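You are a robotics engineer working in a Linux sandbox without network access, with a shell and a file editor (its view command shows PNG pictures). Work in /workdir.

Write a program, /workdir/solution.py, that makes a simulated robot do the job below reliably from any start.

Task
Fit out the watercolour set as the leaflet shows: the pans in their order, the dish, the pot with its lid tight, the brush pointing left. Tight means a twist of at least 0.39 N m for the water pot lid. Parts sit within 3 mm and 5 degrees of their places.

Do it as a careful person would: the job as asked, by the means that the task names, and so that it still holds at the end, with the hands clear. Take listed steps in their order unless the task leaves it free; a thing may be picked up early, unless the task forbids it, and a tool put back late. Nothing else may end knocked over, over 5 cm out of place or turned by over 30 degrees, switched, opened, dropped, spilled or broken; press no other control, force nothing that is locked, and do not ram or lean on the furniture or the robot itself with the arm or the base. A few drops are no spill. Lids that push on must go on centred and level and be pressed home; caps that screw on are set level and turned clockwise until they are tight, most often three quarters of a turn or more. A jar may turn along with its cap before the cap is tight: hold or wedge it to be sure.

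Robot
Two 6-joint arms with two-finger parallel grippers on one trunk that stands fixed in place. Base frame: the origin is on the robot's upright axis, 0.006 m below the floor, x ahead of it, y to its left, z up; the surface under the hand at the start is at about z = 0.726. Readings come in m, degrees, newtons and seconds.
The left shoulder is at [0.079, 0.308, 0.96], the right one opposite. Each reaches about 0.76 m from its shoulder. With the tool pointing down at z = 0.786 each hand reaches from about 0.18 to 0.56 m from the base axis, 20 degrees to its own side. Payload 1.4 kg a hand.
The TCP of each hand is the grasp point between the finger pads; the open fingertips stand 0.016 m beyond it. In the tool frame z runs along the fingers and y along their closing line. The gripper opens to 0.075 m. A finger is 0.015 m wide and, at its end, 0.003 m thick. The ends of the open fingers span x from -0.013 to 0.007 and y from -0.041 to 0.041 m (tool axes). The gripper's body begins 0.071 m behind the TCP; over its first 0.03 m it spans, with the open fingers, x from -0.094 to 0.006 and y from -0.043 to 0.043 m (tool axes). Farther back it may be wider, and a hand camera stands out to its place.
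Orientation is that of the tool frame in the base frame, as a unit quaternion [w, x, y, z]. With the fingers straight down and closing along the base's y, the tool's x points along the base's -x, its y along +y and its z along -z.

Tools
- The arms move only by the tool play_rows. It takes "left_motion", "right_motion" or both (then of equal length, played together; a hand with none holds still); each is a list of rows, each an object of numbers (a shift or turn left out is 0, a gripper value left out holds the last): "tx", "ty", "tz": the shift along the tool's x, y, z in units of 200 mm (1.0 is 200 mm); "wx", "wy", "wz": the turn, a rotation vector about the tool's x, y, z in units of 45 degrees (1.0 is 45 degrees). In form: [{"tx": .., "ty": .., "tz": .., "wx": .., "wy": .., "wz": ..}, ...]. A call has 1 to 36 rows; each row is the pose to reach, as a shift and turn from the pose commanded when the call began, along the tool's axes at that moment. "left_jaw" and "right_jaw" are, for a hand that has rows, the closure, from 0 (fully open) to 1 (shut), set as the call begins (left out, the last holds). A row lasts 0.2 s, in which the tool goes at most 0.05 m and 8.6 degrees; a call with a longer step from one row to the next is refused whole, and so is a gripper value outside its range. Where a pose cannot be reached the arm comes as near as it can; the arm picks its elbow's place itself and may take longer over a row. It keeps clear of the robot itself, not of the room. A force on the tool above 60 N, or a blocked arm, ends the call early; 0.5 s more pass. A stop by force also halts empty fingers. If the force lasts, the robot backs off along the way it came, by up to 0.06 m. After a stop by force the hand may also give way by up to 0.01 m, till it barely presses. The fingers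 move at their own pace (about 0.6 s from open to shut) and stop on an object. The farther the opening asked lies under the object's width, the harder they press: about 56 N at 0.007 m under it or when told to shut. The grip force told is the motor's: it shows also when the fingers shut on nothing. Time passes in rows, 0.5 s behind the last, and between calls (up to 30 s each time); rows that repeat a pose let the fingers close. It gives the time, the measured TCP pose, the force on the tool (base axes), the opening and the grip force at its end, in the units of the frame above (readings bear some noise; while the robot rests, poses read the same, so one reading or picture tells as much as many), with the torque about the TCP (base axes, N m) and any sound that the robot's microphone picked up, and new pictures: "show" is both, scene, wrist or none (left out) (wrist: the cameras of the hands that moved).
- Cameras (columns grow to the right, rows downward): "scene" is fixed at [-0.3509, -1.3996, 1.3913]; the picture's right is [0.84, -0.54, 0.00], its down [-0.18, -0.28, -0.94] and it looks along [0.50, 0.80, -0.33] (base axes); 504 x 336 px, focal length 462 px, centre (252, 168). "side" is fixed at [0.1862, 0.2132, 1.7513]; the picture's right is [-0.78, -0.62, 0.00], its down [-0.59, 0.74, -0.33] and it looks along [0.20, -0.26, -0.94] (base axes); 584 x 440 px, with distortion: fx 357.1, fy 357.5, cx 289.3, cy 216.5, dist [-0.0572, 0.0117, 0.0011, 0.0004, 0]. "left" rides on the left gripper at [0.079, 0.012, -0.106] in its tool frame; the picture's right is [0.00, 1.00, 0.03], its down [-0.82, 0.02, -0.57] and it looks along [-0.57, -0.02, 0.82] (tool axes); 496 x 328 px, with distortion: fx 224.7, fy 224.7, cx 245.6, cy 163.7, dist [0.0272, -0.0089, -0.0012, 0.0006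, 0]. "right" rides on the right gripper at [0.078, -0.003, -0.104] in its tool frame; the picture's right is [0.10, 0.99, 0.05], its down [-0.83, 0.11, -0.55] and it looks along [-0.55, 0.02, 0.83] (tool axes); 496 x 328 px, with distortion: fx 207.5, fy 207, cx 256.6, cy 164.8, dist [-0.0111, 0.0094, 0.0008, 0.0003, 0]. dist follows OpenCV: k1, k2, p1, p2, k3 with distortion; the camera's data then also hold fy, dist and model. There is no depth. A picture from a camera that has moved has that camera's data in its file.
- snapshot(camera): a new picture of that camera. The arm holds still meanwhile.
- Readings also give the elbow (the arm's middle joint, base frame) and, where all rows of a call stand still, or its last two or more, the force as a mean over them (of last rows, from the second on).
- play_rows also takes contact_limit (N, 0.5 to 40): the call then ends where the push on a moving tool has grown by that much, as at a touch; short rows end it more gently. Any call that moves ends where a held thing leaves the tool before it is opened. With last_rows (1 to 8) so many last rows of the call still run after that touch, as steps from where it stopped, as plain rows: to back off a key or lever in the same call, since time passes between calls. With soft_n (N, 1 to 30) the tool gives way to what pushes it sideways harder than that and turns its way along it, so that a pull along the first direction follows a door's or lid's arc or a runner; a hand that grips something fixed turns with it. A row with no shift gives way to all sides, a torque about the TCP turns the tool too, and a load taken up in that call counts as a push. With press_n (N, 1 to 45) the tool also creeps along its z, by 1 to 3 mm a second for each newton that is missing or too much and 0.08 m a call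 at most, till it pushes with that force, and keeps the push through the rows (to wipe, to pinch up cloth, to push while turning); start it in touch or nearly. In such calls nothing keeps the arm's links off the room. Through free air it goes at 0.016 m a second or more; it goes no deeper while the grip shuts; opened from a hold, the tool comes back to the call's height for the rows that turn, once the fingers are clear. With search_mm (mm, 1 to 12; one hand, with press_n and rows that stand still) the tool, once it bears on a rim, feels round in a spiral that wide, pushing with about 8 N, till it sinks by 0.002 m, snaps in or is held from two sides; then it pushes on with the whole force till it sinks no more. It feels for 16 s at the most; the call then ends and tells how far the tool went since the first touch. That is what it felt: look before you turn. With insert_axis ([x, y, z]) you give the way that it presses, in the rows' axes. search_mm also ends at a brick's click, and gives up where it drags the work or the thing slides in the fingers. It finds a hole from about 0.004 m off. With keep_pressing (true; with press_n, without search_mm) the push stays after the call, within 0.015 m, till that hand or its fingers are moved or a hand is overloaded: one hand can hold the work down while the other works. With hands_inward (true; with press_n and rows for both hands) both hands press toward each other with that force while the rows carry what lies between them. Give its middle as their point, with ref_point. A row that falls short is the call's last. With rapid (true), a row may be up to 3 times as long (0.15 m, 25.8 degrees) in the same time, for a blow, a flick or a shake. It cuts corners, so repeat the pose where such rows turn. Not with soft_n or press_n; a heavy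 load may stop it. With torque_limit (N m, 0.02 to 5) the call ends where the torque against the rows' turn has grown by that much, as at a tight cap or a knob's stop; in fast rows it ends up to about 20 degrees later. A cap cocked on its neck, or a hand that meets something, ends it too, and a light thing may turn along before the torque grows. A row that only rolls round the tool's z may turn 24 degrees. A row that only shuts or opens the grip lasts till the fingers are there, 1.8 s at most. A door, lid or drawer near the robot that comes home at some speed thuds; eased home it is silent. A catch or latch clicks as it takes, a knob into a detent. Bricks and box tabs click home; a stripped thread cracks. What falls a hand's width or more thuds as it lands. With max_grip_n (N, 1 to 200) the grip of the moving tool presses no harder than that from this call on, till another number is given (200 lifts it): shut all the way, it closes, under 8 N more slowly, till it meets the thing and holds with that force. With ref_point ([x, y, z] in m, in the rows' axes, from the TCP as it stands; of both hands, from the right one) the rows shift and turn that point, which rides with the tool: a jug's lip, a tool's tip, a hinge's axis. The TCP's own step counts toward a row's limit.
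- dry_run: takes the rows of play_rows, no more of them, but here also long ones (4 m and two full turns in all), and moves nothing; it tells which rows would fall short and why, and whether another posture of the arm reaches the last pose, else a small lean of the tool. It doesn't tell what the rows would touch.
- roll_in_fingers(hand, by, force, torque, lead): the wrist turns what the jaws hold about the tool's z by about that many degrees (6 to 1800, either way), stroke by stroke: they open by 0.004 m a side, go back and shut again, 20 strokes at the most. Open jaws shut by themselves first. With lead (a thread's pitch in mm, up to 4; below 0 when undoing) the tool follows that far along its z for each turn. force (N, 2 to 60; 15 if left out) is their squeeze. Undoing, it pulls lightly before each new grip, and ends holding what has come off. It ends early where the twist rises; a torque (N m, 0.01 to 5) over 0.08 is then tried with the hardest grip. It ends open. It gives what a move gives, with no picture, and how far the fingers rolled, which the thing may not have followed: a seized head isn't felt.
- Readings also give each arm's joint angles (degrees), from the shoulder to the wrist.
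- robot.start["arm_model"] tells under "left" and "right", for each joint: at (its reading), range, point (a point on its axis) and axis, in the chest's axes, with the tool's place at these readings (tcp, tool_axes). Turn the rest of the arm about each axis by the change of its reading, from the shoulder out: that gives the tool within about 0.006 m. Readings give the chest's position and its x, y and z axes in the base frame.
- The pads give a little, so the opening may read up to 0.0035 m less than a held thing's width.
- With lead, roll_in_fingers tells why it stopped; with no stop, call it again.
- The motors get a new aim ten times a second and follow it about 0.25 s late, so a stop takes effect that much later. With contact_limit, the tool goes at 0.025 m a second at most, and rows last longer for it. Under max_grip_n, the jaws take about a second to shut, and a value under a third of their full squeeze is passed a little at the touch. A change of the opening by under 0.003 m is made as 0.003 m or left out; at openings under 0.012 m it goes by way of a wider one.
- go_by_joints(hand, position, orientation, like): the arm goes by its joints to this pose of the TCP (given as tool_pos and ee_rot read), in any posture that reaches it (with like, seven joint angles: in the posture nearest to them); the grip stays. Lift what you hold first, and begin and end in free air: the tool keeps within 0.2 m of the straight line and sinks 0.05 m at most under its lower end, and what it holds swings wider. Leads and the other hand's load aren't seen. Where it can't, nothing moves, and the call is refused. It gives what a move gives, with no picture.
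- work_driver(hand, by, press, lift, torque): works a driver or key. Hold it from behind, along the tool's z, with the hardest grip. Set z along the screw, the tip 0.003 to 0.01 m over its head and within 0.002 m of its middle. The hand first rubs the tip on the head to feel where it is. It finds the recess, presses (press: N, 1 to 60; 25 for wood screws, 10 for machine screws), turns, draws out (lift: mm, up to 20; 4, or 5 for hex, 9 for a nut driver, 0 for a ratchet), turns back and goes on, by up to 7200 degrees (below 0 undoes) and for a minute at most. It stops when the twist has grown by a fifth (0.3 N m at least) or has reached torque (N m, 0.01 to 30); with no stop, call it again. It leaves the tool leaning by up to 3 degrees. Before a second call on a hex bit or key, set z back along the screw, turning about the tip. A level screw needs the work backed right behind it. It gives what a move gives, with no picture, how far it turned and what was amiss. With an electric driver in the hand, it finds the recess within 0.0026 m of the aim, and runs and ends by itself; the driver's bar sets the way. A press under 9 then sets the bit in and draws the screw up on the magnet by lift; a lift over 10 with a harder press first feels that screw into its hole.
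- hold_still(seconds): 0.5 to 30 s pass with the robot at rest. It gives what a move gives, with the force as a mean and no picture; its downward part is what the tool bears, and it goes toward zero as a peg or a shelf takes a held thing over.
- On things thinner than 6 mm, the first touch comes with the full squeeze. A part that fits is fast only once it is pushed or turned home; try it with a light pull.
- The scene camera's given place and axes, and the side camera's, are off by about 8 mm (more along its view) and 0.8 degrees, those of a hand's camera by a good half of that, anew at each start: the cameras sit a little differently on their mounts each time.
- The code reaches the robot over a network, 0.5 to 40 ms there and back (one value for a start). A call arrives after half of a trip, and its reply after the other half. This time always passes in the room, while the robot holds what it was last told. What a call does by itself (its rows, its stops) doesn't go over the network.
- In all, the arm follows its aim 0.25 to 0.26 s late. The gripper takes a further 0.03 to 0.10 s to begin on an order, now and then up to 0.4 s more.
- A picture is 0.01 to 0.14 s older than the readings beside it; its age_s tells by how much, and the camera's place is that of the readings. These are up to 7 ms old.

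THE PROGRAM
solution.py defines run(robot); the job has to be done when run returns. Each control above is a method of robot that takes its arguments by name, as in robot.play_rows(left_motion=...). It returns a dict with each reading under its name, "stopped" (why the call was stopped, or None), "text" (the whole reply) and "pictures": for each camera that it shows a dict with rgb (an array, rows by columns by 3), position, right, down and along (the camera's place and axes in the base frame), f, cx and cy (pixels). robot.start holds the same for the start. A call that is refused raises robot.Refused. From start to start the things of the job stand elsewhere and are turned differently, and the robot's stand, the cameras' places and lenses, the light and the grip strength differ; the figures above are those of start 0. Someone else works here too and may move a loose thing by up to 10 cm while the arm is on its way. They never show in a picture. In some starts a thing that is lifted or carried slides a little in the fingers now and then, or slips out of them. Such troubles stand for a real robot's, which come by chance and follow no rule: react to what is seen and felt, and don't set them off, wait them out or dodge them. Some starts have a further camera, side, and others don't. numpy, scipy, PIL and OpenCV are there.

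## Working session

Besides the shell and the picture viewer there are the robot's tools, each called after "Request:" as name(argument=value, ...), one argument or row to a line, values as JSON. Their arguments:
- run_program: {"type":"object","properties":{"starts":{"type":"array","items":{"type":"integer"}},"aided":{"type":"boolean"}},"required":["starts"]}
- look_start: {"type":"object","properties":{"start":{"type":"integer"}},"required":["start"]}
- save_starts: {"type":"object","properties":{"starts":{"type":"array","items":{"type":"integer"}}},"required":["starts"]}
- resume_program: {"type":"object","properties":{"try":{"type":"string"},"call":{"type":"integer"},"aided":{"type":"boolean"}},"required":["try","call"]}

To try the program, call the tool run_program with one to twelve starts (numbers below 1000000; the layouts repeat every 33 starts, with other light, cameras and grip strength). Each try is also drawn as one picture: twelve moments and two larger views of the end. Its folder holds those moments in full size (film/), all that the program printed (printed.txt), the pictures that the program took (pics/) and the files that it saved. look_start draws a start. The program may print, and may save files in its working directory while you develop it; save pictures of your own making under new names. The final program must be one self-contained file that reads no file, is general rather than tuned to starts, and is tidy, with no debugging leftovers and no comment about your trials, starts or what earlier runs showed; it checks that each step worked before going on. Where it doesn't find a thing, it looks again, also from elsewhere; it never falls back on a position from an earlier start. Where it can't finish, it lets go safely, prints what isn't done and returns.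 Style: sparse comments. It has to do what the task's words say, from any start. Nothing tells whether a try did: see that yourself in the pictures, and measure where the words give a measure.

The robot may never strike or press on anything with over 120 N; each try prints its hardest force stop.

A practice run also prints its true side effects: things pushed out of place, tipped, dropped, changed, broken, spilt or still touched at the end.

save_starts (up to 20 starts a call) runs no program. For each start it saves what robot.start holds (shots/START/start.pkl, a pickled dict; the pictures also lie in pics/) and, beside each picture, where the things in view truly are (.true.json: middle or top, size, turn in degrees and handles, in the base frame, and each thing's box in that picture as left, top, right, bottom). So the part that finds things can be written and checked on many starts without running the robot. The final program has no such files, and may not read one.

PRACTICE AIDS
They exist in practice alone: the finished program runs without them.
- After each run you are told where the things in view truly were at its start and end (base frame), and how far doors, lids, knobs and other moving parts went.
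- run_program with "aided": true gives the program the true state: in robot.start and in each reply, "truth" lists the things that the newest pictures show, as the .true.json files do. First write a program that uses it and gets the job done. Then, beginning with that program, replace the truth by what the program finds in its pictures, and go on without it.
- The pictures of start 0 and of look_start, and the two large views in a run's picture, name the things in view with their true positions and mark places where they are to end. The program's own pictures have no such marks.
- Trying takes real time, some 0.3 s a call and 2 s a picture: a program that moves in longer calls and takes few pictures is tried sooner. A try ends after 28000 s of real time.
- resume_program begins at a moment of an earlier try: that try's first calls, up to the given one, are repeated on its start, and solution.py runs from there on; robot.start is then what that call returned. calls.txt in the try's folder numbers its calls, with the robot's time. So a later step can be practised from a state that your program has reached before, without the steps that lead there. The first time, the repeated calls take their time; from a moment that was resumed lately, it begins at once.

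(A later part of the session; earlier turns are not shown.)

```bash
cd /workdir/dev && ls -la . src && cat src/10_geom.py src/20_kin.py src/30_edges.py
```

```text
.:
total 19456
drwxr-xr-x 3 agent agent    4096 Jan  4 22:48 .
drwxr-xr-x 7 agent agent    4096 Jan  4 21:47 ..
-rw-r--r-- 1 agent agent 1362565 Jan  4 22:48 a.png
-rw-r--r-- 1 agent agent  192328 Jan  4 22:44 arm.pkl
-rw-r--r-- 1 agent agent  652299 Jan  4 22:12 b.png
-rw-r--r-- 1 agent agent    1602 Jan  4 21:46 base0.py
-rw-r--r-- 1 agent agent 2984267 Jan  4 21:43 c.png
-rw-r--r-- 1 agent agent     713 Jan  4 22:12 cal.py
-rw-r--r-- 1 agent agent    8693 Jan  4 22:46 calib.pkl
-rw-r--r-- 1 agent agent    1907 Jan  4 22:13 dbg.py
-rw-r--r-- 1 agent agent 6589238 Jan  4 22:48 deta.pkl
-rw-r--r-- 1 agent agent 6136863 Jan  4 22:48 detb.pkl
-rw-r--r-- 1 agent agent     278 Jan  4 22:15 ed.py
-rw-r--r-- 1 agent agent    2173 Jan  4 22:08 errmodel.py
-rw-r--r-- 1 agent agent    5225 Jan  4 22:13 exp1.py
-rw-r--r-- 1 agent agent    2982 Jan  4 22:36 exp2.py
-rw-r--r-- 1 agent agent    2634 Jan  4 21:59 fingerfit.py
-rw-r--r-- 1 agent agent    1434 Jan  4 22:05 hf2.py
-rw-r--r-- 1 agent agent     763 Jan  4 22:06 holderfit.py
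-rw-r--r-- 1 agent agent    4593 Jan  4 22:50 m.py
-rw-r--r-- 1 agent agent 1888617 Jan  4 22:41 pans.pkl
-rw-r--r-- 1 agent agent     667 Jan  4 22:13 show.py
drwxr-xr-x 2 agent agent    4096 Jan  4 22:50 src
-rw-r--r-- 1 agent agent    1167 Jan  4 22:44 t.py
-rw-r--r-- 1 agent agent     657 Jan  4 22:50 t2.py
-rw-r--r-- 1 agent agent    1132 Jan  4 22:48 t3.py
-rw-r--r-- 1 agent agent     966 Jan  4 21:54 t_kin.py
-rw-r--r-- 1 agent agent    1455 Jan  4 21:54 x1.py

src:
total 80
drwxr-xr-x 2 agent agent  4096 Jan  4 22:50 .
drwxr-xr-x 3 agent agent  4096 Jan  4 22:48 ..
-rw-r--r-- 1 agent agent  4414 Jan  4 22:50 10_geom.py
-rw-r--r-- 1 agent agent  2848 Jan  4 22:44 20_kin.py
-rw-r--r-- 1 agent agent  7325 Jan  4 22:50 30_edges.py
-rw-r--r-- 1 agent agent  5664 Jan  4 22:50 40_shapes.py
-rw-r--r-- 1 agent agent  9355 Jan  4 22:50 50_detect.py
-rw-r--r-- 1 agent agent 11015 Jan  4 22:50 60_hand.py
-rw-r--r-- 1 agent agent  5263 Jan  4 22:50 65_parts.py
-rw-r--r-- 1 agent agent 10831 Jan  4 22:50 70_bench.py
import itertools
import re

import cv2
import numpy as np
from scipy.optimize import least_squares, linear_sum_assignment

MM = 1e-3
DEG = np.pi / 180
EX, EY, EZ = np.eye(3)


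# ---------------------------------------------------------------- geometry

def unit(v):
    v = np.asarray(v, float)
    return v / np.maximum(np.linalg.norm(v, axis=-1, keepdims=True), 1e-12)


def norm(v):
    return np.linalg.norm(v, axis=-1)


def wrap(a, period=2 * np.pi):
    return (a + period / 2) % period - period / 2


def rot(v):
    return cv2.Rodrigues(np.asarray(v, float))[0]


def rotvec(R):
    return cv2.Rodrigues(np.ascontiguousarray(R[:3, :3]))[0].ravel()


def pose(R=None, p=(0, 0, 0)):
    T = np.eye(4)
    if R is not None:
        T[:3, :3] = R[:3, :3]
    T[:3, 3] = p
    return T


def squared(R):
    u, _, vt = np.linalg.svd(np.asarray(R, float)[:3, :3])
    return u @ vt


def shift(*p):
    return pose(None, np.ravel(p))


def turn(v):
    return pose(rot(v))


def inv(T):
    return pose(T[:3, :3].T, -T[:3, :3].T @ T[:3, 3])


def apply(T, P):
    return np.asarray(P, float) @ T[:3, :3].T + T[:3, 3]


def nudge(T, d):
    """Shift by d[:3] and turn by d[3:] about the frame's own origin, in the parent's axes."""
    return pose(rot(d[3:6]) @ T[:3, :3], T[:3, 3] + d[:3])


def gap_between(A, B):
    """The nudge that takes A to B."""
    return np.r_[B[:3, 3] - A[:3, 3], rotvec(B[:3, :3] @ A[:3, :3].T)]


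def heading(T):
    return np.arctan2(T[1, 0], T[0, 0])


def swing(a, b):
    """The shortest turn that takes direction a to direction b."""
    c = np.cross(a, b)
    return rot(unit(c) * np.arctan2(norm(c), np.dot(a, b)))


def slope(T):
    return np.arccos(np.clip(T[2, 2], -1, 1))


def from_quaternion(q):
    q = unit(q)
    return rot(unit(q[1:]) * 2 * np.arctan2(norm(q[1:]), q[0]))


class View:
    """One picture with its lens and its pose T in the base frame."""

    def __init__(self, pic):
        self.rgb = np.ascontiguousarray(pic["rgb"][..., :3], np.uint8)
        self.h, self.w = self.rgb.shape[:2]
        self.f = np.array([pic["f"], pic.get("fy", pic["f"])], float)
        self.c = np.array([pic["cx"], pic["cy"]], float) - 0.5
        self.dist = np.array(pic.get("dist", np.zeros(5)), float)
        self.T = pose(squared(np.column_stack([pic["right"], pic["down"], pic["along"]])), pic["position"])
        self.free = np.ones((self.h, self.w), np.uint8)
        self.white = np.percentile(self.rgb[::3, ::3].mean(2), 98)
        self.soft = cv2.GaussianBlur(self.rgb.astype(np.float32), (0, 0), 0.6)

    def lens(self, C):
        z = np.maximum(C[..., 2], 1e-3)
        x, y = np.clip(C[..., 0] / z, -2.2, 2.2), np.clip(C[..., 1] / z, -2.2, 2.2)
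        k1, k2, p1, p2, k3 = self.dist
        r = np.minimum(x * x + y * y, 2.6)
        g = 1 + r * (k1 + r * (k2 + r * k3))
        return np.stack([x * g + 2 * p1 * x * y + p2 * (r + 2 * x * x),
                         y * g + 2 * p2 * x * y + p1 * (r + 2 * y * y)], -1) * self.f + self.c

    def project(self, P):
        return self.lens(apply(inv(self.T), P))

    def rays(self, uv):
        uv = np.asarray(uv, float)
        C = np.concatenate([(uv - self.c) / self.f, np.ones(uv.shape[:-1] + (1,))], -1)
        for _ in range(12):
            C[..., :2] += 0.8 * (uv - self.lens(C)) / self.f
        return C @ self.T[:3, :3].T

    def on_plane(self, uv, z):
        d = self.rays(uv)
        return self.T[:3, 3] + d * ((z - self.T[2, 3]) / np.minimum(d[..., 2:], -1e-3))

    def sees(self, uv, margin=2):
        u, v = np.rint(uv[..., 0]).astype(int), np.rint(uv[..., 1]).astype(int)
        inside = (u >= margin) & (u < self.w - margin) & (v >= margin) & (v < self.h - margin)
        return inside & (self.free[np.clip(v, 0, self.h - 1), np.clip(u, 0, self.w - 1)] > 0)

    def sample(self, uv, image=None):
        grid = np.asarray(uv, np.float32)
        image = self.soft if image is None else image
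        out = cv2.remap(image, grid if grid.ndim == 3 else grid[None], None, cv2.INTER_LINEAR,
                        borderMode=cv2.BORDER_REPLICATE)
        return out if grid.ndim == 3 else out[0]

    def plan(self, T, xs, ys):
        """The picture laid onto the xy plane of frame T (rows along y), and where it is valid."""
        X, Y = np.meshgrid(xs, ys)
        uv = self.project(apply(T, np.stack([X, Y, 0 * X], -1)))
        return self.sample(uv), self.sees(uv)
# ---------------------------------------------------------------- kinematics

DOWN = np.diag([-1.0, 1.0, -1.0])


class Chain:
    """Base yaw, three parallel pitch joints, wrist yaw and wrist roll."""

    def __init__(self, model, chest):
        self.used = [i for i, a in enumerate(model["axis"]) if norm(a) > 0.5]
        pick = lambda key: np.array(model[key], float)[self.used]
        self.at, self.limits = pick("at") * DEG, pick("range") * DEG
        self.points, self.axes = apply(chest, pick("point")), unit(pick("axis") @ chest[:3, :3].T)
        self.tool = chest @ pose(squared(model["tool_axes"]).T, model["tcp"])
        square = self.at.copy()
        square[4] = self.limits[4].mean()
        self.tool, self.points, self.axes = self.walk(square)
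        self.at = square
        a, p = self.axes, self.points
        self.wrist = p[4] + a[4] * np.dot(p[5] - p[4], a[4])
        self.wrist_in_tool = apply(inv(self.tool), self.wrist)
        self.outward = np.cross(a[1], EZ)
        self.base = p[0]

    def walk(self, q):
        T, points, axes = np.eye(4), [], []
        for p, a, d in zip(self.points, self.axes, q - self.at):
            points.append(apply(T, p))
            axes.append(T[:3, :3] @ a)
            R = rot(a * d)
            T = T @ pose(R, p - R @ p)
        return T @ self.tool, np.array(points), np.array(axes)

    def solve(self, T):
        """Joint angles for the pose, and the room (radians) to the nearest limit; below 0 it is out of reach."""
        a, p = self.axes, self.points
        wrist = apply(T, self.wrist_in_tool) - p[0]
        yaw = wrap(np.arctan2(wrist[1], wrist[0]) - np.arctan2(self.outward[1], self.outward[0]))
        back = rot(-yaw * EZ)
        frame = np.column_stack([self.outward, a[1], EZ])
        flat = lambda v: complex(v @ frame[:, 0], -v @ EZ)
        R = back @ T[:3, :3] @ self.tool[:3, :3].T
        v = R @ a[5]
        d5 = np.arcsin(np.clip(v @ a[1], -1, 1)) * np.sign(np.cross(a[4], a[5]) @ a[1])
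        pitch = np.angle(flat(v) / flat(a[5]))
        rest = rot(-a[4] * d5) @ rot(-a[1] * pitch) @ R @ a[4]
        d6 = np.arctan2(np.cross(a[4], rest) @ a[5], a[4] @ rest)
        goal = flat(back @ wrist + p[0] - p[1]) - flat(self.wrist - p[3]) * np.exp(1j * pitch)
        upper, fore = flat(p[2] - p[1]), flat(p[3] - p[2])
        stretch = (abs(goal) ** 2 - abs(upper) ** 2 - abs(fore) ** 2) / (2 * abs(upper) * abs(fore))
        bend = np.arccos(np.clip(stretch, -1, 1))
        d3 = bend - np.angle(fore / upper)
        d2 = np.angle(goal / (upper + fore * np.exp(1j * d3)))
        q = self.at + np.array([yaw * np.sign(a[0][2]), d2, d3, pitch - d2 - d3, d5, d6])
        q[[0, 3, 5]] = wrap(q[[0, 3, 5]])
        room = min(np.min(q - self.limits[:, 0]), np.min(self.limits[:, 1] - q))
        return q, min(room, 1.5 * (0.99 - stretch))
# ---------------------------------------------------------------- edge fitting
# An edge model has one row per sample: point, tangent, direction to the inner side,
# the change of colour on going inward (zero: any), and a label.

DARKER, LIGHTER, ANY = -np.ones(3) / 3, np.ones(3) / 3, np.zeros(3)
BLEED = 0.5  # Blur moves an edge toward its darker side, by about this many pixels at full contrast.


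def edges(points, tangent, inward, change, label=0):
    out = np.zeros((len(points), 13))
    out[:, :3], out[:, 3:6], out[:, 6:9], out[:, 9:12], out[:, 12] = points, tangent, inward, change, label
    return out


def line(a, b, inward, change, step, label=0, trim=0.0):
    a, b = np.asarray(a, float), np.asarray(b, float)
    along, length = unit(b - a), norm(b - a) - 2 * trim
    n = max(1, int(round(length / step)))
    return edges(a + np.outer(trim + (np.arange(n) + 0.5) / n * length, along), along, inward, change, label)


def ring(centre, radius, change, n=36, label=0):
    a = np.arange(n) * 2 * np.pi / n
    out = np.column_stack([np.cos(a), np.sin(a), 0 * a])
    return edges(np.asarray(centre) + radius * out, np.cross(EZ, out), -out, change, label)


def rectangle(centre, hx, hy, change, step, label=0, trim=0.0):
    corners = np.asarray(centre) + np.array([[hx, hy, 0], [-hx, hy, 0], [-hx, -hy, 0], [hx, -hy, 0]])
    return np.vstack([line(corners[i], corners[(i + 1) % 4], inward, change, step, label, trim)
                      for i, inward in enumerate((-EY, EX, EY, -EX))])


def facing(model, eye):
    """How squarely an upright outer wall at each sample faces the eye (below 0: away from it)."""
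    return -np.sum(model[:, 6:9] * unit(eye - model[:, :3]), 1)


def scaled(model, k):
    model = np.vstack(model) if isinstance(model, list) else model.copy()
    model[:, :3] *= k
    return model


def drawn(view, model, T):
    """Where the samples fall in the picture, their normals there, and which can be seen."""
    C = inv(view.T) @ T
    P = apply(C, model[:, :3])
    uv = view.lens(P)
    along = unit(view.lens(P + 1e-4 * model[:, 3:6] @ C[:3, :3].T) - uv)
    inward = view.lens(P + 1e-4 * model[:, 6:9] @ C[:3, :3].T) - uv
    normal = along[:, ::-1] * [1, -1]
    normal *= np.where(np.sum(normal * inward, 1) < 0, -1, 1)[:, None]
    return uv, normal, view.sees(uv, 3) & (P[:, 2] > 0.03)


def find_edges(view, model, T, reach):
    """For each sample the likeliest edge along its normal, with that edge's strength and its step in brightness."""
    uv, normal, seen = drawn(view, model, T)
    steps = np.arange(-np.ceil(2 * reach) - 2, np.ceil(2 * reach) + 3) / 2
    grid = uv[:, None] + steps[:, None] * normal[:, None]
    side = normal[:, None, ::-1] * [1, -1]
    colour = sum(view.sample(grid + k * side) for k in (-1, 0, 1)) / 3
    change, steps = colour[:, 2:] - colour[:, :-2], steps[1:-1]
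    response = np.where(model[:, 9:12].any(1)[:, None], np.einsum("nkc,nc->nk", change, model[:, 9:12]),
                        norm(change) / 1.7)
    response /= colour.mean((1, 2))[:, None] + 30
    left, mid, right = response[:, :-2], response[:, 1:-1], response[:, 2:]
    peaks = np.where((mid >= left) & (mid > right), np.maximum(mid, 0), 0)
    k = np.argmax(peaks * np.exp(-0.5 * (steps[1:-1] / (0.7 * reach)) ** 2), 1)
    i = np.arange(len(k))
    bend = np.minimum(left[i, k] - 2 * mid[i, k] + right[i, k], -1e-6)
    offset = steps[1:-1][k] + np.clip(0.25 * (left[i, k] - right[i, k]) / bend, -0.5, 0.5)
    target = uv + offset[:, None] * normal
    outer, inner = [view.sample(target + d * normal).mean(1) + 5 for d in (-1.5, 1.5)]
    return target, normal, peaks[i, k] * seen, (inner - outer) / (inner + outer), seen


def sweep(view, model, T, moves):
    """How well the model matches the picture when shifted by each of the moves."""
    uv, normal, seen = drawn(view, model, T)
    near = (np.abs(uv - view.c) < [view.w * 0.62, view.h * 0.62]).all(1)
    near &= np.cumsum(near) % max(1, near.sum() // 130) == 0
    if near.sum() < 5:
        return np.zeros(len(moves))
    model, normal = model[near], normal[near]
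    if not hasattr(view, "slopes"):
        soft = cv2.GaussianBlur(view.soft, (0, 0), 0.8)
        level = cv2.blur(soft.mean(2), (7, 7))[..., None] + 30
        view.slopes = [cv2.Sobel(soft, cv2.CV_32F, *d) / 8 / level for d in ((1, 0), (0, 1))]
    uv = view.project(apply(T, model[:, :3])[None] + moves[:, None])
    change = sum(view.sample(uv, view.slopes[k]) * normal[:, k, None].astype(np.float32) for k in (0, 1))
    response = np.where(model[:, 9:12].any(1), np.einsum("mnc,nc->mn", change, model[:, 9:12]), norm(change) / 2.5)
    return (np.tanh(response / 0.06) * view.sees(uv)).mean(1)


class Fit:
    def __init__(self, T, support, count, data=None):
        self.T, self.support, self.count, self.data = T, support, count, data


def fit_pose(view, shape, T, sigma, search=0.0, turns=(0,), lifts=(0,), prior=None, reaches=(3, 2, 1.5)):
    """Fit shape(eye), an edge model, to the picture; sigma tells how far its pose may lie from the prior."""
    prior = T if prior is None else prior
    model_at = lambda T: shape(apply(inv(T), view.T[:3, 3]))
    if search:
        model = model_at(T)
        seen = drawn(view, model, T)[2]
        middle = apply(T, model[seen, :3].mean(0)) if seen.any() else T[:3, 3]
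        sight = middle - view.T[:3, 3]
        step = max(1.5 * norm(sight) / view.f[0], search / 16)
        span = np.arange(-np.ceil(search / step), np.ceil(search / step) + 1) * step
        moves = np.array([(x, y, 0) for x in span for y in span if np.hypot(x, y) <= search + step / 2])
        moves = np.vstack([moves + unit(sight) * lift for lift in lifts])
        best = -np.inf
        for start in [shift(middle) @ turn(EZ * a) @ shift(-middle) @ T for a in turns]:
            score = sweep(view, model_at(start), start, moves) - 0.02 * (norm(moves) / search) ** 2
            if score.max() > best:
                best, T = score.max(), shift(moves[score.argmax()]) @ start
    weight_prior, bleed = 1 / np.r_[sigma, 0.1] ** 2, BLEED
    for reach in reaches:
        model = model_at(T)
        target, normal, strength, contrast, seen = find_edges(view, model, T, reach)
        good = strength > 0.012
        if good.sum() < 8:
            return Fit(T, 0.0, 0)
        P, normal, target, contrast = model[good, :3], normal[good], target[good], contrast[good]
        trust = np.minimum(strength[good] / 0.07, 1.0)
        for _ in range(4):
            W = apply(T, P)
            now = view.project(W)
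            error = np.sum((target - now) * normal, 1) + bleed * contrast
            J = np.column_stack([np.sum((view.project(W + 1e-5 * e) - now) * normal, 1) for e in np.eye(3)]) / 1e-5
            J = np.hstack([J, np.cross(W - T[:3, 3], J), -contrast[:, None]])
            w = trust / (1 + (error / (0.35 * reach)) ** 2) / 0.6 ** 2
            d = np.linalg.solve(J.T @ (J * w[:, None]) + np.diag(weight_prior),
                                J.T @ (w * error) - weight_prior * np.r_[gap_between(prior, T), bleed - BLEED])
            T, bleed = nudge(T, d), bleed + d[6]
        error = error - J @ d
    agree = (np.abs(error) < 0.9) & (trust > 0.3)
    return Fit(T, agree.sum() / max(seen.sum(), 1), int(agree.sum()), (model[good], normal, target, error, trust))
```

```bash
cd /workdir/dev && cat src/40_shapes.py src/50_detect.py
```

```text
# ---------------------------------------------------------------- shapes (mm, at scale 1)

FINGER_OUTER = np.array([[6.3, 2.3, 16], [6.4, 3.4, 10], [6.7, 5.07, 0], [6.85, 6.23, -8], [7, 7.75, -14],
                         [7.2, 12.24, -25], [7.5, 17.33, -38], [7.7, 21, -48], [7.7, 22, -64]])
FINGER_INNER = np.array([[6.3, 0, 16], [-5.4, 0, 16], [-9.4, 0, 12], [-19.6, 0, 0], [-28.2, 0, -14],
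                         [-37.4, 0, -28], [-60, 0, -45], [-95, 0, -52]])

HOLDER_X, HOLDER_Y, HOLDER_Z = 135.0, 84.75, 21.0
POCKET_PITCH, POCKET_X, POCKET_Y, POCKET_ROW = 31.87, 14.0, 21.72, 50.15
DISH_SEAT, DISH_SEAT_R = (-53.1, -17.4), 26.7
POT_SEAT, POT_SEAT_R = (53.1, -17.4), 21.8
CRADLE_XS, CRADLE_Y, CRADLE_Z = (-27.0, 66.0), -67.0, 13.5


def finger_outlines(gap):
    for side in (-1, 1):
        yield side, *[(part + [0, gap / 2 / MM, 0]) * [1, side, 1] for part in (FINGER_OUTER, FINGER_INNER)]


def finger_shape(gap):
    parts = []
    for side, outer, inner in finger_outlines(gap):
        parts += [line(outer[i], outer[i + 1], -side * EY, DARKER, norm(outer[i] - outer[i + 1]) / 5) for i in range(6)]
        parts += [line(inner[i], inner[i + 1], side * EY, DARKER, norm(inner[i] - inner[i + 1]) / 4) for i in range(5)]
        parts.append(edges([(outer[0] + inner[0]) / 2] * 4, EY, -EZ, DARKER))
    return scaled(parts, MM)


def blank(view, points, margin=2):
    """Mark the part of the picture that these points cover as hidden."""
    hull = cv2.convexHull(np.rint(view.project(points)).astype(np.int32))
    cv2.fillConvexPoly(view.free, hull, 0)
    cv2.polylines(view.free, [hull], True, 0, 2 * margin)


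def blank_gripper(view, tool, gap):
    for _, outer, inner in finger_outlines(gap):
        blank(view, apply(tool, np.vstack([outer[:5], inner]) * MM))
        blank(view, apply(tool, np.vstack([outer[4:], inner[4:]]) * MM))
    wide = gap / 2 / MM + 26
    blank(view, apply(tool, np.array(list(itertools.product((-90, 8), (-wide, wide), (-63, -95)))) * MM))


def pocket_middle(i):
    return np.array([(i - 3.5) * POCKET_PITCH, POCKET_ROW, 0])


def holder_shape(eye, k):
    """The holder's frame lies in its top face, with the pockets toward +y and the dish toward -x."""
    top = rectangle((0, 0, 0), HOLDER_X, HOLDER_Y, ANY, 5, 20, 3)
    wall = facing(top, eye / k)
    foot = top[wall > 0.03]
    foot[:, 2], foot[:, 9:12], foot[:, 12] = -HOLDER_Z, DARKER, 21
    top[wall > 0, 9:12] = LIGHTER
    parts = [top[(wall < -0.02) | (wall > 0.25)], foot]
    parts += [rectangle(pocket_middle(i), POCKET_X, POCKET_Y, DARKER, 5, i, 3) for i in range(8)]
    parts += [ring((*DISH_SEAT, 0), DISH_SEAT_R, DARKER, 36, 8), ring((*POT_SEAT, 0), POT_SEAT_R, DARKER, 36, 9)]
    return scaled(parts, k)


WHITER = np.array([0.25, 0.2, 0.55])
PAN_X, PAN_Y, PAN_Z, PAN_RIM = 13.25, 21.0, 13.8, 1.5
DISH_R, DISH_Z = 26.0, 17.3
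LID_R, LID_Z = 21.45, 12.5
POT_R, POT_Z = 21.15, 48.0
POT_PROFILE = np.array([[-3, 18.0], [-8, 19.3], [-14, 20.6], [-20, 21.15], [-30, 21.15], [-38, 20.4], [-46, 18.5]])
BRUSH_R = 5.55
BRUSH_PROFILE = np.array([[-96.3, 0.2], [-88, 3.0], [-80, 4.8], [-72, 5.5], [-65.5, 5.2], [-35, BRUSH_R],
                          [45, BRUSH_R], [70, 4.3], [96.3, 2.4]])
BOARD_X, BOARD_Y, BOARD_Z = 125.0, 337.5, 8.8


def paint_shape(eye, k, ink):
    return scaled(rectangle((0, 0, 0), PAN_X - PAN_RIM, PAN_Y - PAN_RIM, ink, 1.6, 0, 1.5), k)


def pan_shape(eye, k, ink):
    top = rectangle((0, 0, 0), PAN_X, PAN_Y, WHITER, 2.2, 1, 2)
    near = facing(top, eye / k) > 0
    top[near, 2], top[near, 12] = -PAN_Z, 2
    return np.vstack([paint_shape(eye, k, ink), scaled(top, k)])


def dish_shape(eye, k):
    return scaled([ring((0, 0, -0.5), 22.2, -WHITER, 60), ring((0, 0, -0.5), 25.6, WHITER, 60)], k)


def lid_shape(eye, k, change=DARKER):
    rim = ring((0, 0, -0.3), LID_R, change, 72)
    near = facing(rim, eye / k) > 0
    rim[near, 2], rim[near, 12] = -LID_Z, 1
    return scaled(rim, k)


def pot_shape(eye, k):
    eye, teal = eye / k, (-1.0, 0.3, 0.6)
    rim = ring((0, 0, -1.5), 18.0, teal, 40, 1)
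    parts = [ring((0, 0, -1), 14.3, DARKER, 48), rim[facing(rim, eye) < -0.1]]
    for z in np.arange(-9, -46, -2.0):
        below, r, above = np.interp([1.5 - z, -z, -1.5 - z], -POT_PROFILE[:, 0], POT_PROFILE[:, 1])
        flare = (above - below) / 3
        c = (r + flare * (eye[2] - z)) / max(norm(eye[:2]), 1e-6)
        for side in (-1, 1) if abs(c) < 0.9 else ():
            out = rot(EZ * (np.arctan2(eye[1], eye[0]) + side * np.arccos(c)))[:, 0]
            point, normal = r * out + z * EZ, unit(out - flare * EZ)
            parts.append(edges([point], unit(np.cross(normal, eye - point)), -normal, teal, 2))
    return scaled(parts, k)


def brush_shape(eye, k):
    """The brush's x runs from the hair to the end of the handle."""
    toward, red = unit(eye * [0, 1, 1]), (0.5, -0.9, -0.1)
    across = np.cross(EX, toward)
    parts = []
    for xs, change, label in ((np.arange(-32, 94, 3.0), red, 0), (np.arange(-92, -67, 3.0), DARKER, 1)):
        radius = np.interp(xs, *BRUSH_PROFILE.T)
        parts += [edges(np.outer(xs, EX) + np.outer(radius * side, across), EX, -side * across, change, label)
                  for side in (-1, 1)]
    for a in np.linspace(-0.8, 0.8, 7):
        out = np.cos(a) * toward + np.sin(a) * across
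        for x, radius, inward, change in ((-35, BRUSH_R, EX, red), (-65.5, 5.2, -EX, DARKER), (96.3, 1, -EX, red)):
            parts.append(edges([x * EX + radius * out], np.cross(EX, out), inward, change, 2))
    return scaled(parts, k)


def board_shape(eye, k):
    return scaled(rectangle((0, 0, 0), BOARD_X, BOARD_Y, (0.8, 0.1, 0.1), 8, 0, 5), k)
# ---------------------------------------------------------------- finding things

TABLE_X, TABLE_Y = np.arange(0.05, 0.9, 6 * MM), np.arange(-0.7, 0.7, 6 * MM)


def redness(image):
    return np.log((image[..., 0] + 8) / (image[..., 1] + 8))


def refine_holder(view, T, k):
    """Pull the outline onto the picture from far off, then try the inner edges both ways round."""
    def outline(eye):
        model = holder_shape(eye, k)
        model = model[(model[:, 12] == 21) | (model[:, 12] == 20) & ~model[:, 9:12].any(1)]
        model[:, 9:12] = (0.55, -1.0, 0.0)
        return model

    loose = np.r_[[30 * MM] * 3, [5 * DEG] * 3]
    T = fit_pose(view, outline, T, loose / 4, reaches=(14, 10, 7, 5)).T
    fits = [fit_pose(view, lambda eye: holder_shape(eye, k), T @ turn(EZ * a), loose, search=8 * MM,
                     reaches=(4, 3, 3, 2, 1.5)) for a in (0, np.pi)]
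    return max(fits, key=lambda fit: fit.support)


def whole_holder(fit):
    """Both round seats have to agree, or the fit could be a pocket off."""
    if fit.support < 0.68 or fit.count < 150:
        return False
    model, _, _, error, trust = fit.data
    return all(np.sum((model[:, 12] == seat) & (np.abs(error) < 0.9) & (trust > 0.3)) >= 12 for seat in (8, 9))


def find_slabs(evidence, z, half):
    """Poses of a rectangle that covers the evidence, one for each direction, the best first."""
    cell = TABLE_X[1] - TABLE_X[0]
    n = int(norm(half) / cell) + 6
    X, Y = np.meshgrid(*[np.arange(-n, n + 1) * cell] * 2)
    found = []
    for a in np.arange(-90, 90, 4) * DEG:
        out = np.maximum(np.abs(X * np.cos(a) + Y * np.sin(a)) - half[0], np.abs(Y * np.cos(a) - X * np.sin(a)) - half[1])
        kernel = (out < 0) - 1.0 * ((out > 8 * MM) & (out < 32 * MM))
        score = cv2.filter2D(evidence.astype(np.float32), -1, kernel.astype(np.float32), borderType=cv2.BORDER_CONSTANT)
        i, j = np.unravel_index(score.argmax(), score.shape)
        found.append((score[i, j] / np.abs(kernel).sum(), pose(rot(EZ * a), (TABLE_X[j], TABLE_Y[i], z))))
    return [T for score, T in sorted(found, key=lambda f: -f[0]) if score > 0.22]


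def find_holder(view, z, k):
    image, valid = view.plan(shift(0, 0, z), TABLE_X, TABLE_Y)
    if valid.sum() < 500:
        return None
    red, light = redness(image), image.mean(2)
    pale = np.median(red[valid & (light >= np.percentile(light[valid], 92))])
    brown = np.clip((red - np.clip(pale, -0.05, 0.12) - 0.11) / 0.08, -1, 1) * valid
    fits = (refine_holder(view, T, k) for T in find_slabs(brown, z, np.array([HOLDER_X, HOLDER_Y]) * k)[:3])
    return next(filter(whole_holder, fits), None)


def find_board(views, z, k):
    votes, count = 0, 0
    for view in views:
        image, valid = view.plan(shift(0, 0, z), TABLE_X, TABLE_Y)
        red, light = redness(image), image.mean(2)
        pale = (red > -0.1) & (red < 0.3) & (light > 0.72 * np.percentile(light * valid, 98))
        votes, count = votes + valid * (1.0 * pale - (red < -0.13)), count + valid
    return next(iter(find_slabs(votes / (count + 1), z, np.array([BOARD_X, BOARD_Y]) * k)), None)


def board_rays(view, board, k):
    """A few lines of sight (camera axes) that graze the board's edges, each with its edge sample."""
    fit = fit_pose(view, lambda eye: board_shape(eye, k), board, np.r_[[6 * MM] * 3, [0.6 * DEG] * 3],
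                   reaches=(12, 8, 5, 3, 2))
    if fit.count < 15:
        return []
    model, _, target, error, trust = fit.data
    out = []
    for inward in (EX, -EX, EY, -EY):
        good = np.flatnonzero((model[:, 6:9] @ inward > 0.5) & (np.abs(error) < 0.6) & (trust > 0.6))
        for i in good[[1, -2]] if len(good) > 9 else ():
            out.append((view.rays(target[i]) @ view.T[:3, :3], model[i, :3] / k, model[i, 3:6]))
    return out


def spots(view, model, plane, xs, ys, yaws, least, count):
    """The best places of a flat edge model in the picture laid onto a plane."""
    image, valid = view.plan(plane, xs, ys)
    change, cell = model[0, 9:12], xs[1] - xs[0]
    grey = cv2.GaussianBlur(image @ change.astype(np.float32), (0, 0), 0.7)
    level = cv2.blur(image.mean(2), (7, 7)) + 30
    gx, gy = [cv2.Sobel(grey, cv2.CV_32F, *d) / 8 / level * valid for d in ((1, 0), (0, 1))]
    size = np.sqrt(gx * gx + gy * gy + 0.012 ** 2)
    pad = int(norm(model[:, :2]).max() / cell) + 2
    maps = [np.pad(cv2.dilate(np.maximum((gx * float(np.cos(a)) + gy * float(np.sin(a))) / size, 0) ** 4, None), pad)
            for a in np.arange(24) * 15 * DEG]
    scores = np.zeros((len(yaws),) + grey.shape, np.float32)
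    for score, yaw in zip(scores, yaws):
        R = rot(EZ * yaw)
        for row in model[::max(1, len(model) // 32)]:
            x, y = np.rint(R[:2] @ row[:3] / cell).astype(int) + pad
            normal = R @ row[6:9] * np.sign(row[9:12] @ change)
            score += maps[round(np.arctan2(normal[1], normal[0]) / (15 * DEG)) % 24][y:y + len(ys), x:x + len(xs)]
    best = scores.max(0) / len(model[::max(1, len(model) // 32)])
    peaks = np.argwhere((best >= cv2.dilate(best, np.ones((15, 15)))) & (best > least))
    return [plane @ pose(rot(EZ * yaws[scores[:, i, j].argmax()]), (xs[j], ys[i], 0))
            for i, j in sorted(peaks, key=lambda p: -best[tuple(p)])[:count]]


def colours_at(view, T, points):
    uv = view.project(apply(T, points[:, :3]))
    return view.sample(uv)[view.sees(uv) | (view.sees(uv).sum() < 9)]


def looks_like_pan(view, T, k):
    paint = colours_at(view, T, rectangle((0, 0, 0), 6, 13, ANY, 3) * k)
    rim = colours_at(view, T, rectangle((0, 0, 0), PAN_X - 0.5, PAN_Y - 0.5, ANY, 3) * k).min(1)
    return paint.std(0).mean() < 0.05 * view.white and np.percentile(rim, 65) > 0.5 * view.white


def looks_like_dish(view, T, k):
    glaze = colours_at(view, T, np.vstack([ring((0, 0, 0), r, ANY, 16) for r in (6, 15, 24)]) * k)
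    return np.percentile(glaze.min(1), 15) > 0.4 * view.white and np.median(glaze.min(1) / glaze.max(1)) > 0.74


def looks_like_pot(view, T, k):
    red, green, blue = np.median(colours_at(view, T, np.vstack([ring((0, 0, z), 10, ANY, 16) for z in (0, -20)]) * k), 0)
    return min(green, blue) > 1.25 * red + 4 and 0.65 < (blue + 3) / (green + 3) < 1.5


def looks_like_lid(view, T, k):
    top = colours_at(view, T, np.vstack([ring((0, 0, 0), r, ANY, 16) for r in (6, 15)]) * k)
    return top.std(0).mean() < 0.05 * view.white and np.ptp(top.mean(0)) < 0.3 * top.mean() + 6


def looks_like_brush(view, T, k):
    handle, hair = [redness(colours_at(view, T, line(a * EX, b * EX, EY, ANY, 4) * k)) for a, b in ((-28, 80), (-85, -40))]
    return np.percentile(handle, 20) > max(0.25, np.median(hair))


PAINTS = {"yellow": (1.0, 0.92, 0.38), "orange": (0.98, 0.62, 0.3), "red": (0.88, 0.22, 0.24),
          "purple": (0.6, 0.28, 0.74), "blue": (0.22, 0.4, 0.82), "green": (0.3, 0.7, 0.35),
          "brown": (0.58, 0.34, 0.23), "black": (0.25, 0.25, 0.25)}


def paint_costs(tints):
    """How unlike each paint (rows) each of the tints (columns) is. A tint is a colour divided by white."""
    def features(c):
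        chroma = c - c.mean(1, keepdims=True)
        return np.hstack([chroma / (norm(chroma)[:, None] + 0.1), c])
    return norm(features(np.array(list(PAINTS.values())))[:, None] - features(np.array(tints))) ** 2


def tint_of(view, T, k):
    paint = np.median(colours_at(view, T, rectangle((0, 0, 0), 6, 13, ANY, 3) * k), 0)
    return paint / view.hand.white


def sightings(view, part, ground, k):
    """Fits of all that looks like this part, standing on ground of about that height."""
    middle = view.on_plane((view.c[0], 0.4 * view.h), ground + part.top * k)
    span = np.arange(-180, 181) * np.clip(norm(middle - view.T[:3, 3]) / 200, 0.8 * MM, 1.6 * MM)
    flat = part.outline(EZ, k)
    yaws = np.arange(0, part.period, 3.5 / max(part.half)) if part.period else [0.0]
    found = []
    for T in spots(view, flat[flat[:, 12] == 0], shift(middle), span, span, yaws, 0.45, part.tries):
        fits = [fit_pose(view, lambda eye: part.outline(eye, k), start, np.r_[[8 * MM] * 3, 7 * DEG, 7 * DEG, 10 * DEG],
                         search=max(part.half) * k / 4) for start in part.mistakes(T, k)]
        found += [fit for fit in fits if fit.count > 0.62 * len(flat) and fit.support > 0.72 and part.check(view, fit.T, k)]
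    return found


def read_panel(view, sheet):
    """The tints of the eight pans in the leaflet's view from above, left to right, if the picture shows it."""
    xs, ys = np.arange(-0.3, 0.42, 2.5 * MM), np.arange(-0.03, 0.3, 2.5 * MM)
    for k in (0.36 * MM, 0.33 * MM, 0.39 * MM):
        frame = scaled(rectangle((0, 0, 0), HOLDER_X, HOLDER_Y, DARKER, 9, 0, 6), k)
        for T in spots(view, frame, sheet, xs, ys, np.array([-4, 0, 4]) * DEG, 0.55, 4):
            fit = fit_pose(view, lambda eye: frame, T, np.r_[[20 * MM] * 3, [8 * DEG] * 3], reaches=(5, 3, 2, 1.5))
            pans = np.array([pocket_middle(i) for i in range(8)])
            uv = view.project(apply(fit.T, np.vstack([pans, [(*DISH_SEAT, 0), (*POT_SEAT, 0), (0, 0, 0)]]) * k))
            light = view.sample(uv).mean(1)
            if fit.count > 0.8 * len(frame) and view.sees(uv).all() and light[8] > 1.6 * max(light[9:]):
                return np.mean([colours_at(view, fit.T, (pans + y * EY) * k) for y in (-8, 0, 8)], 0) / light[8]
    return None
```

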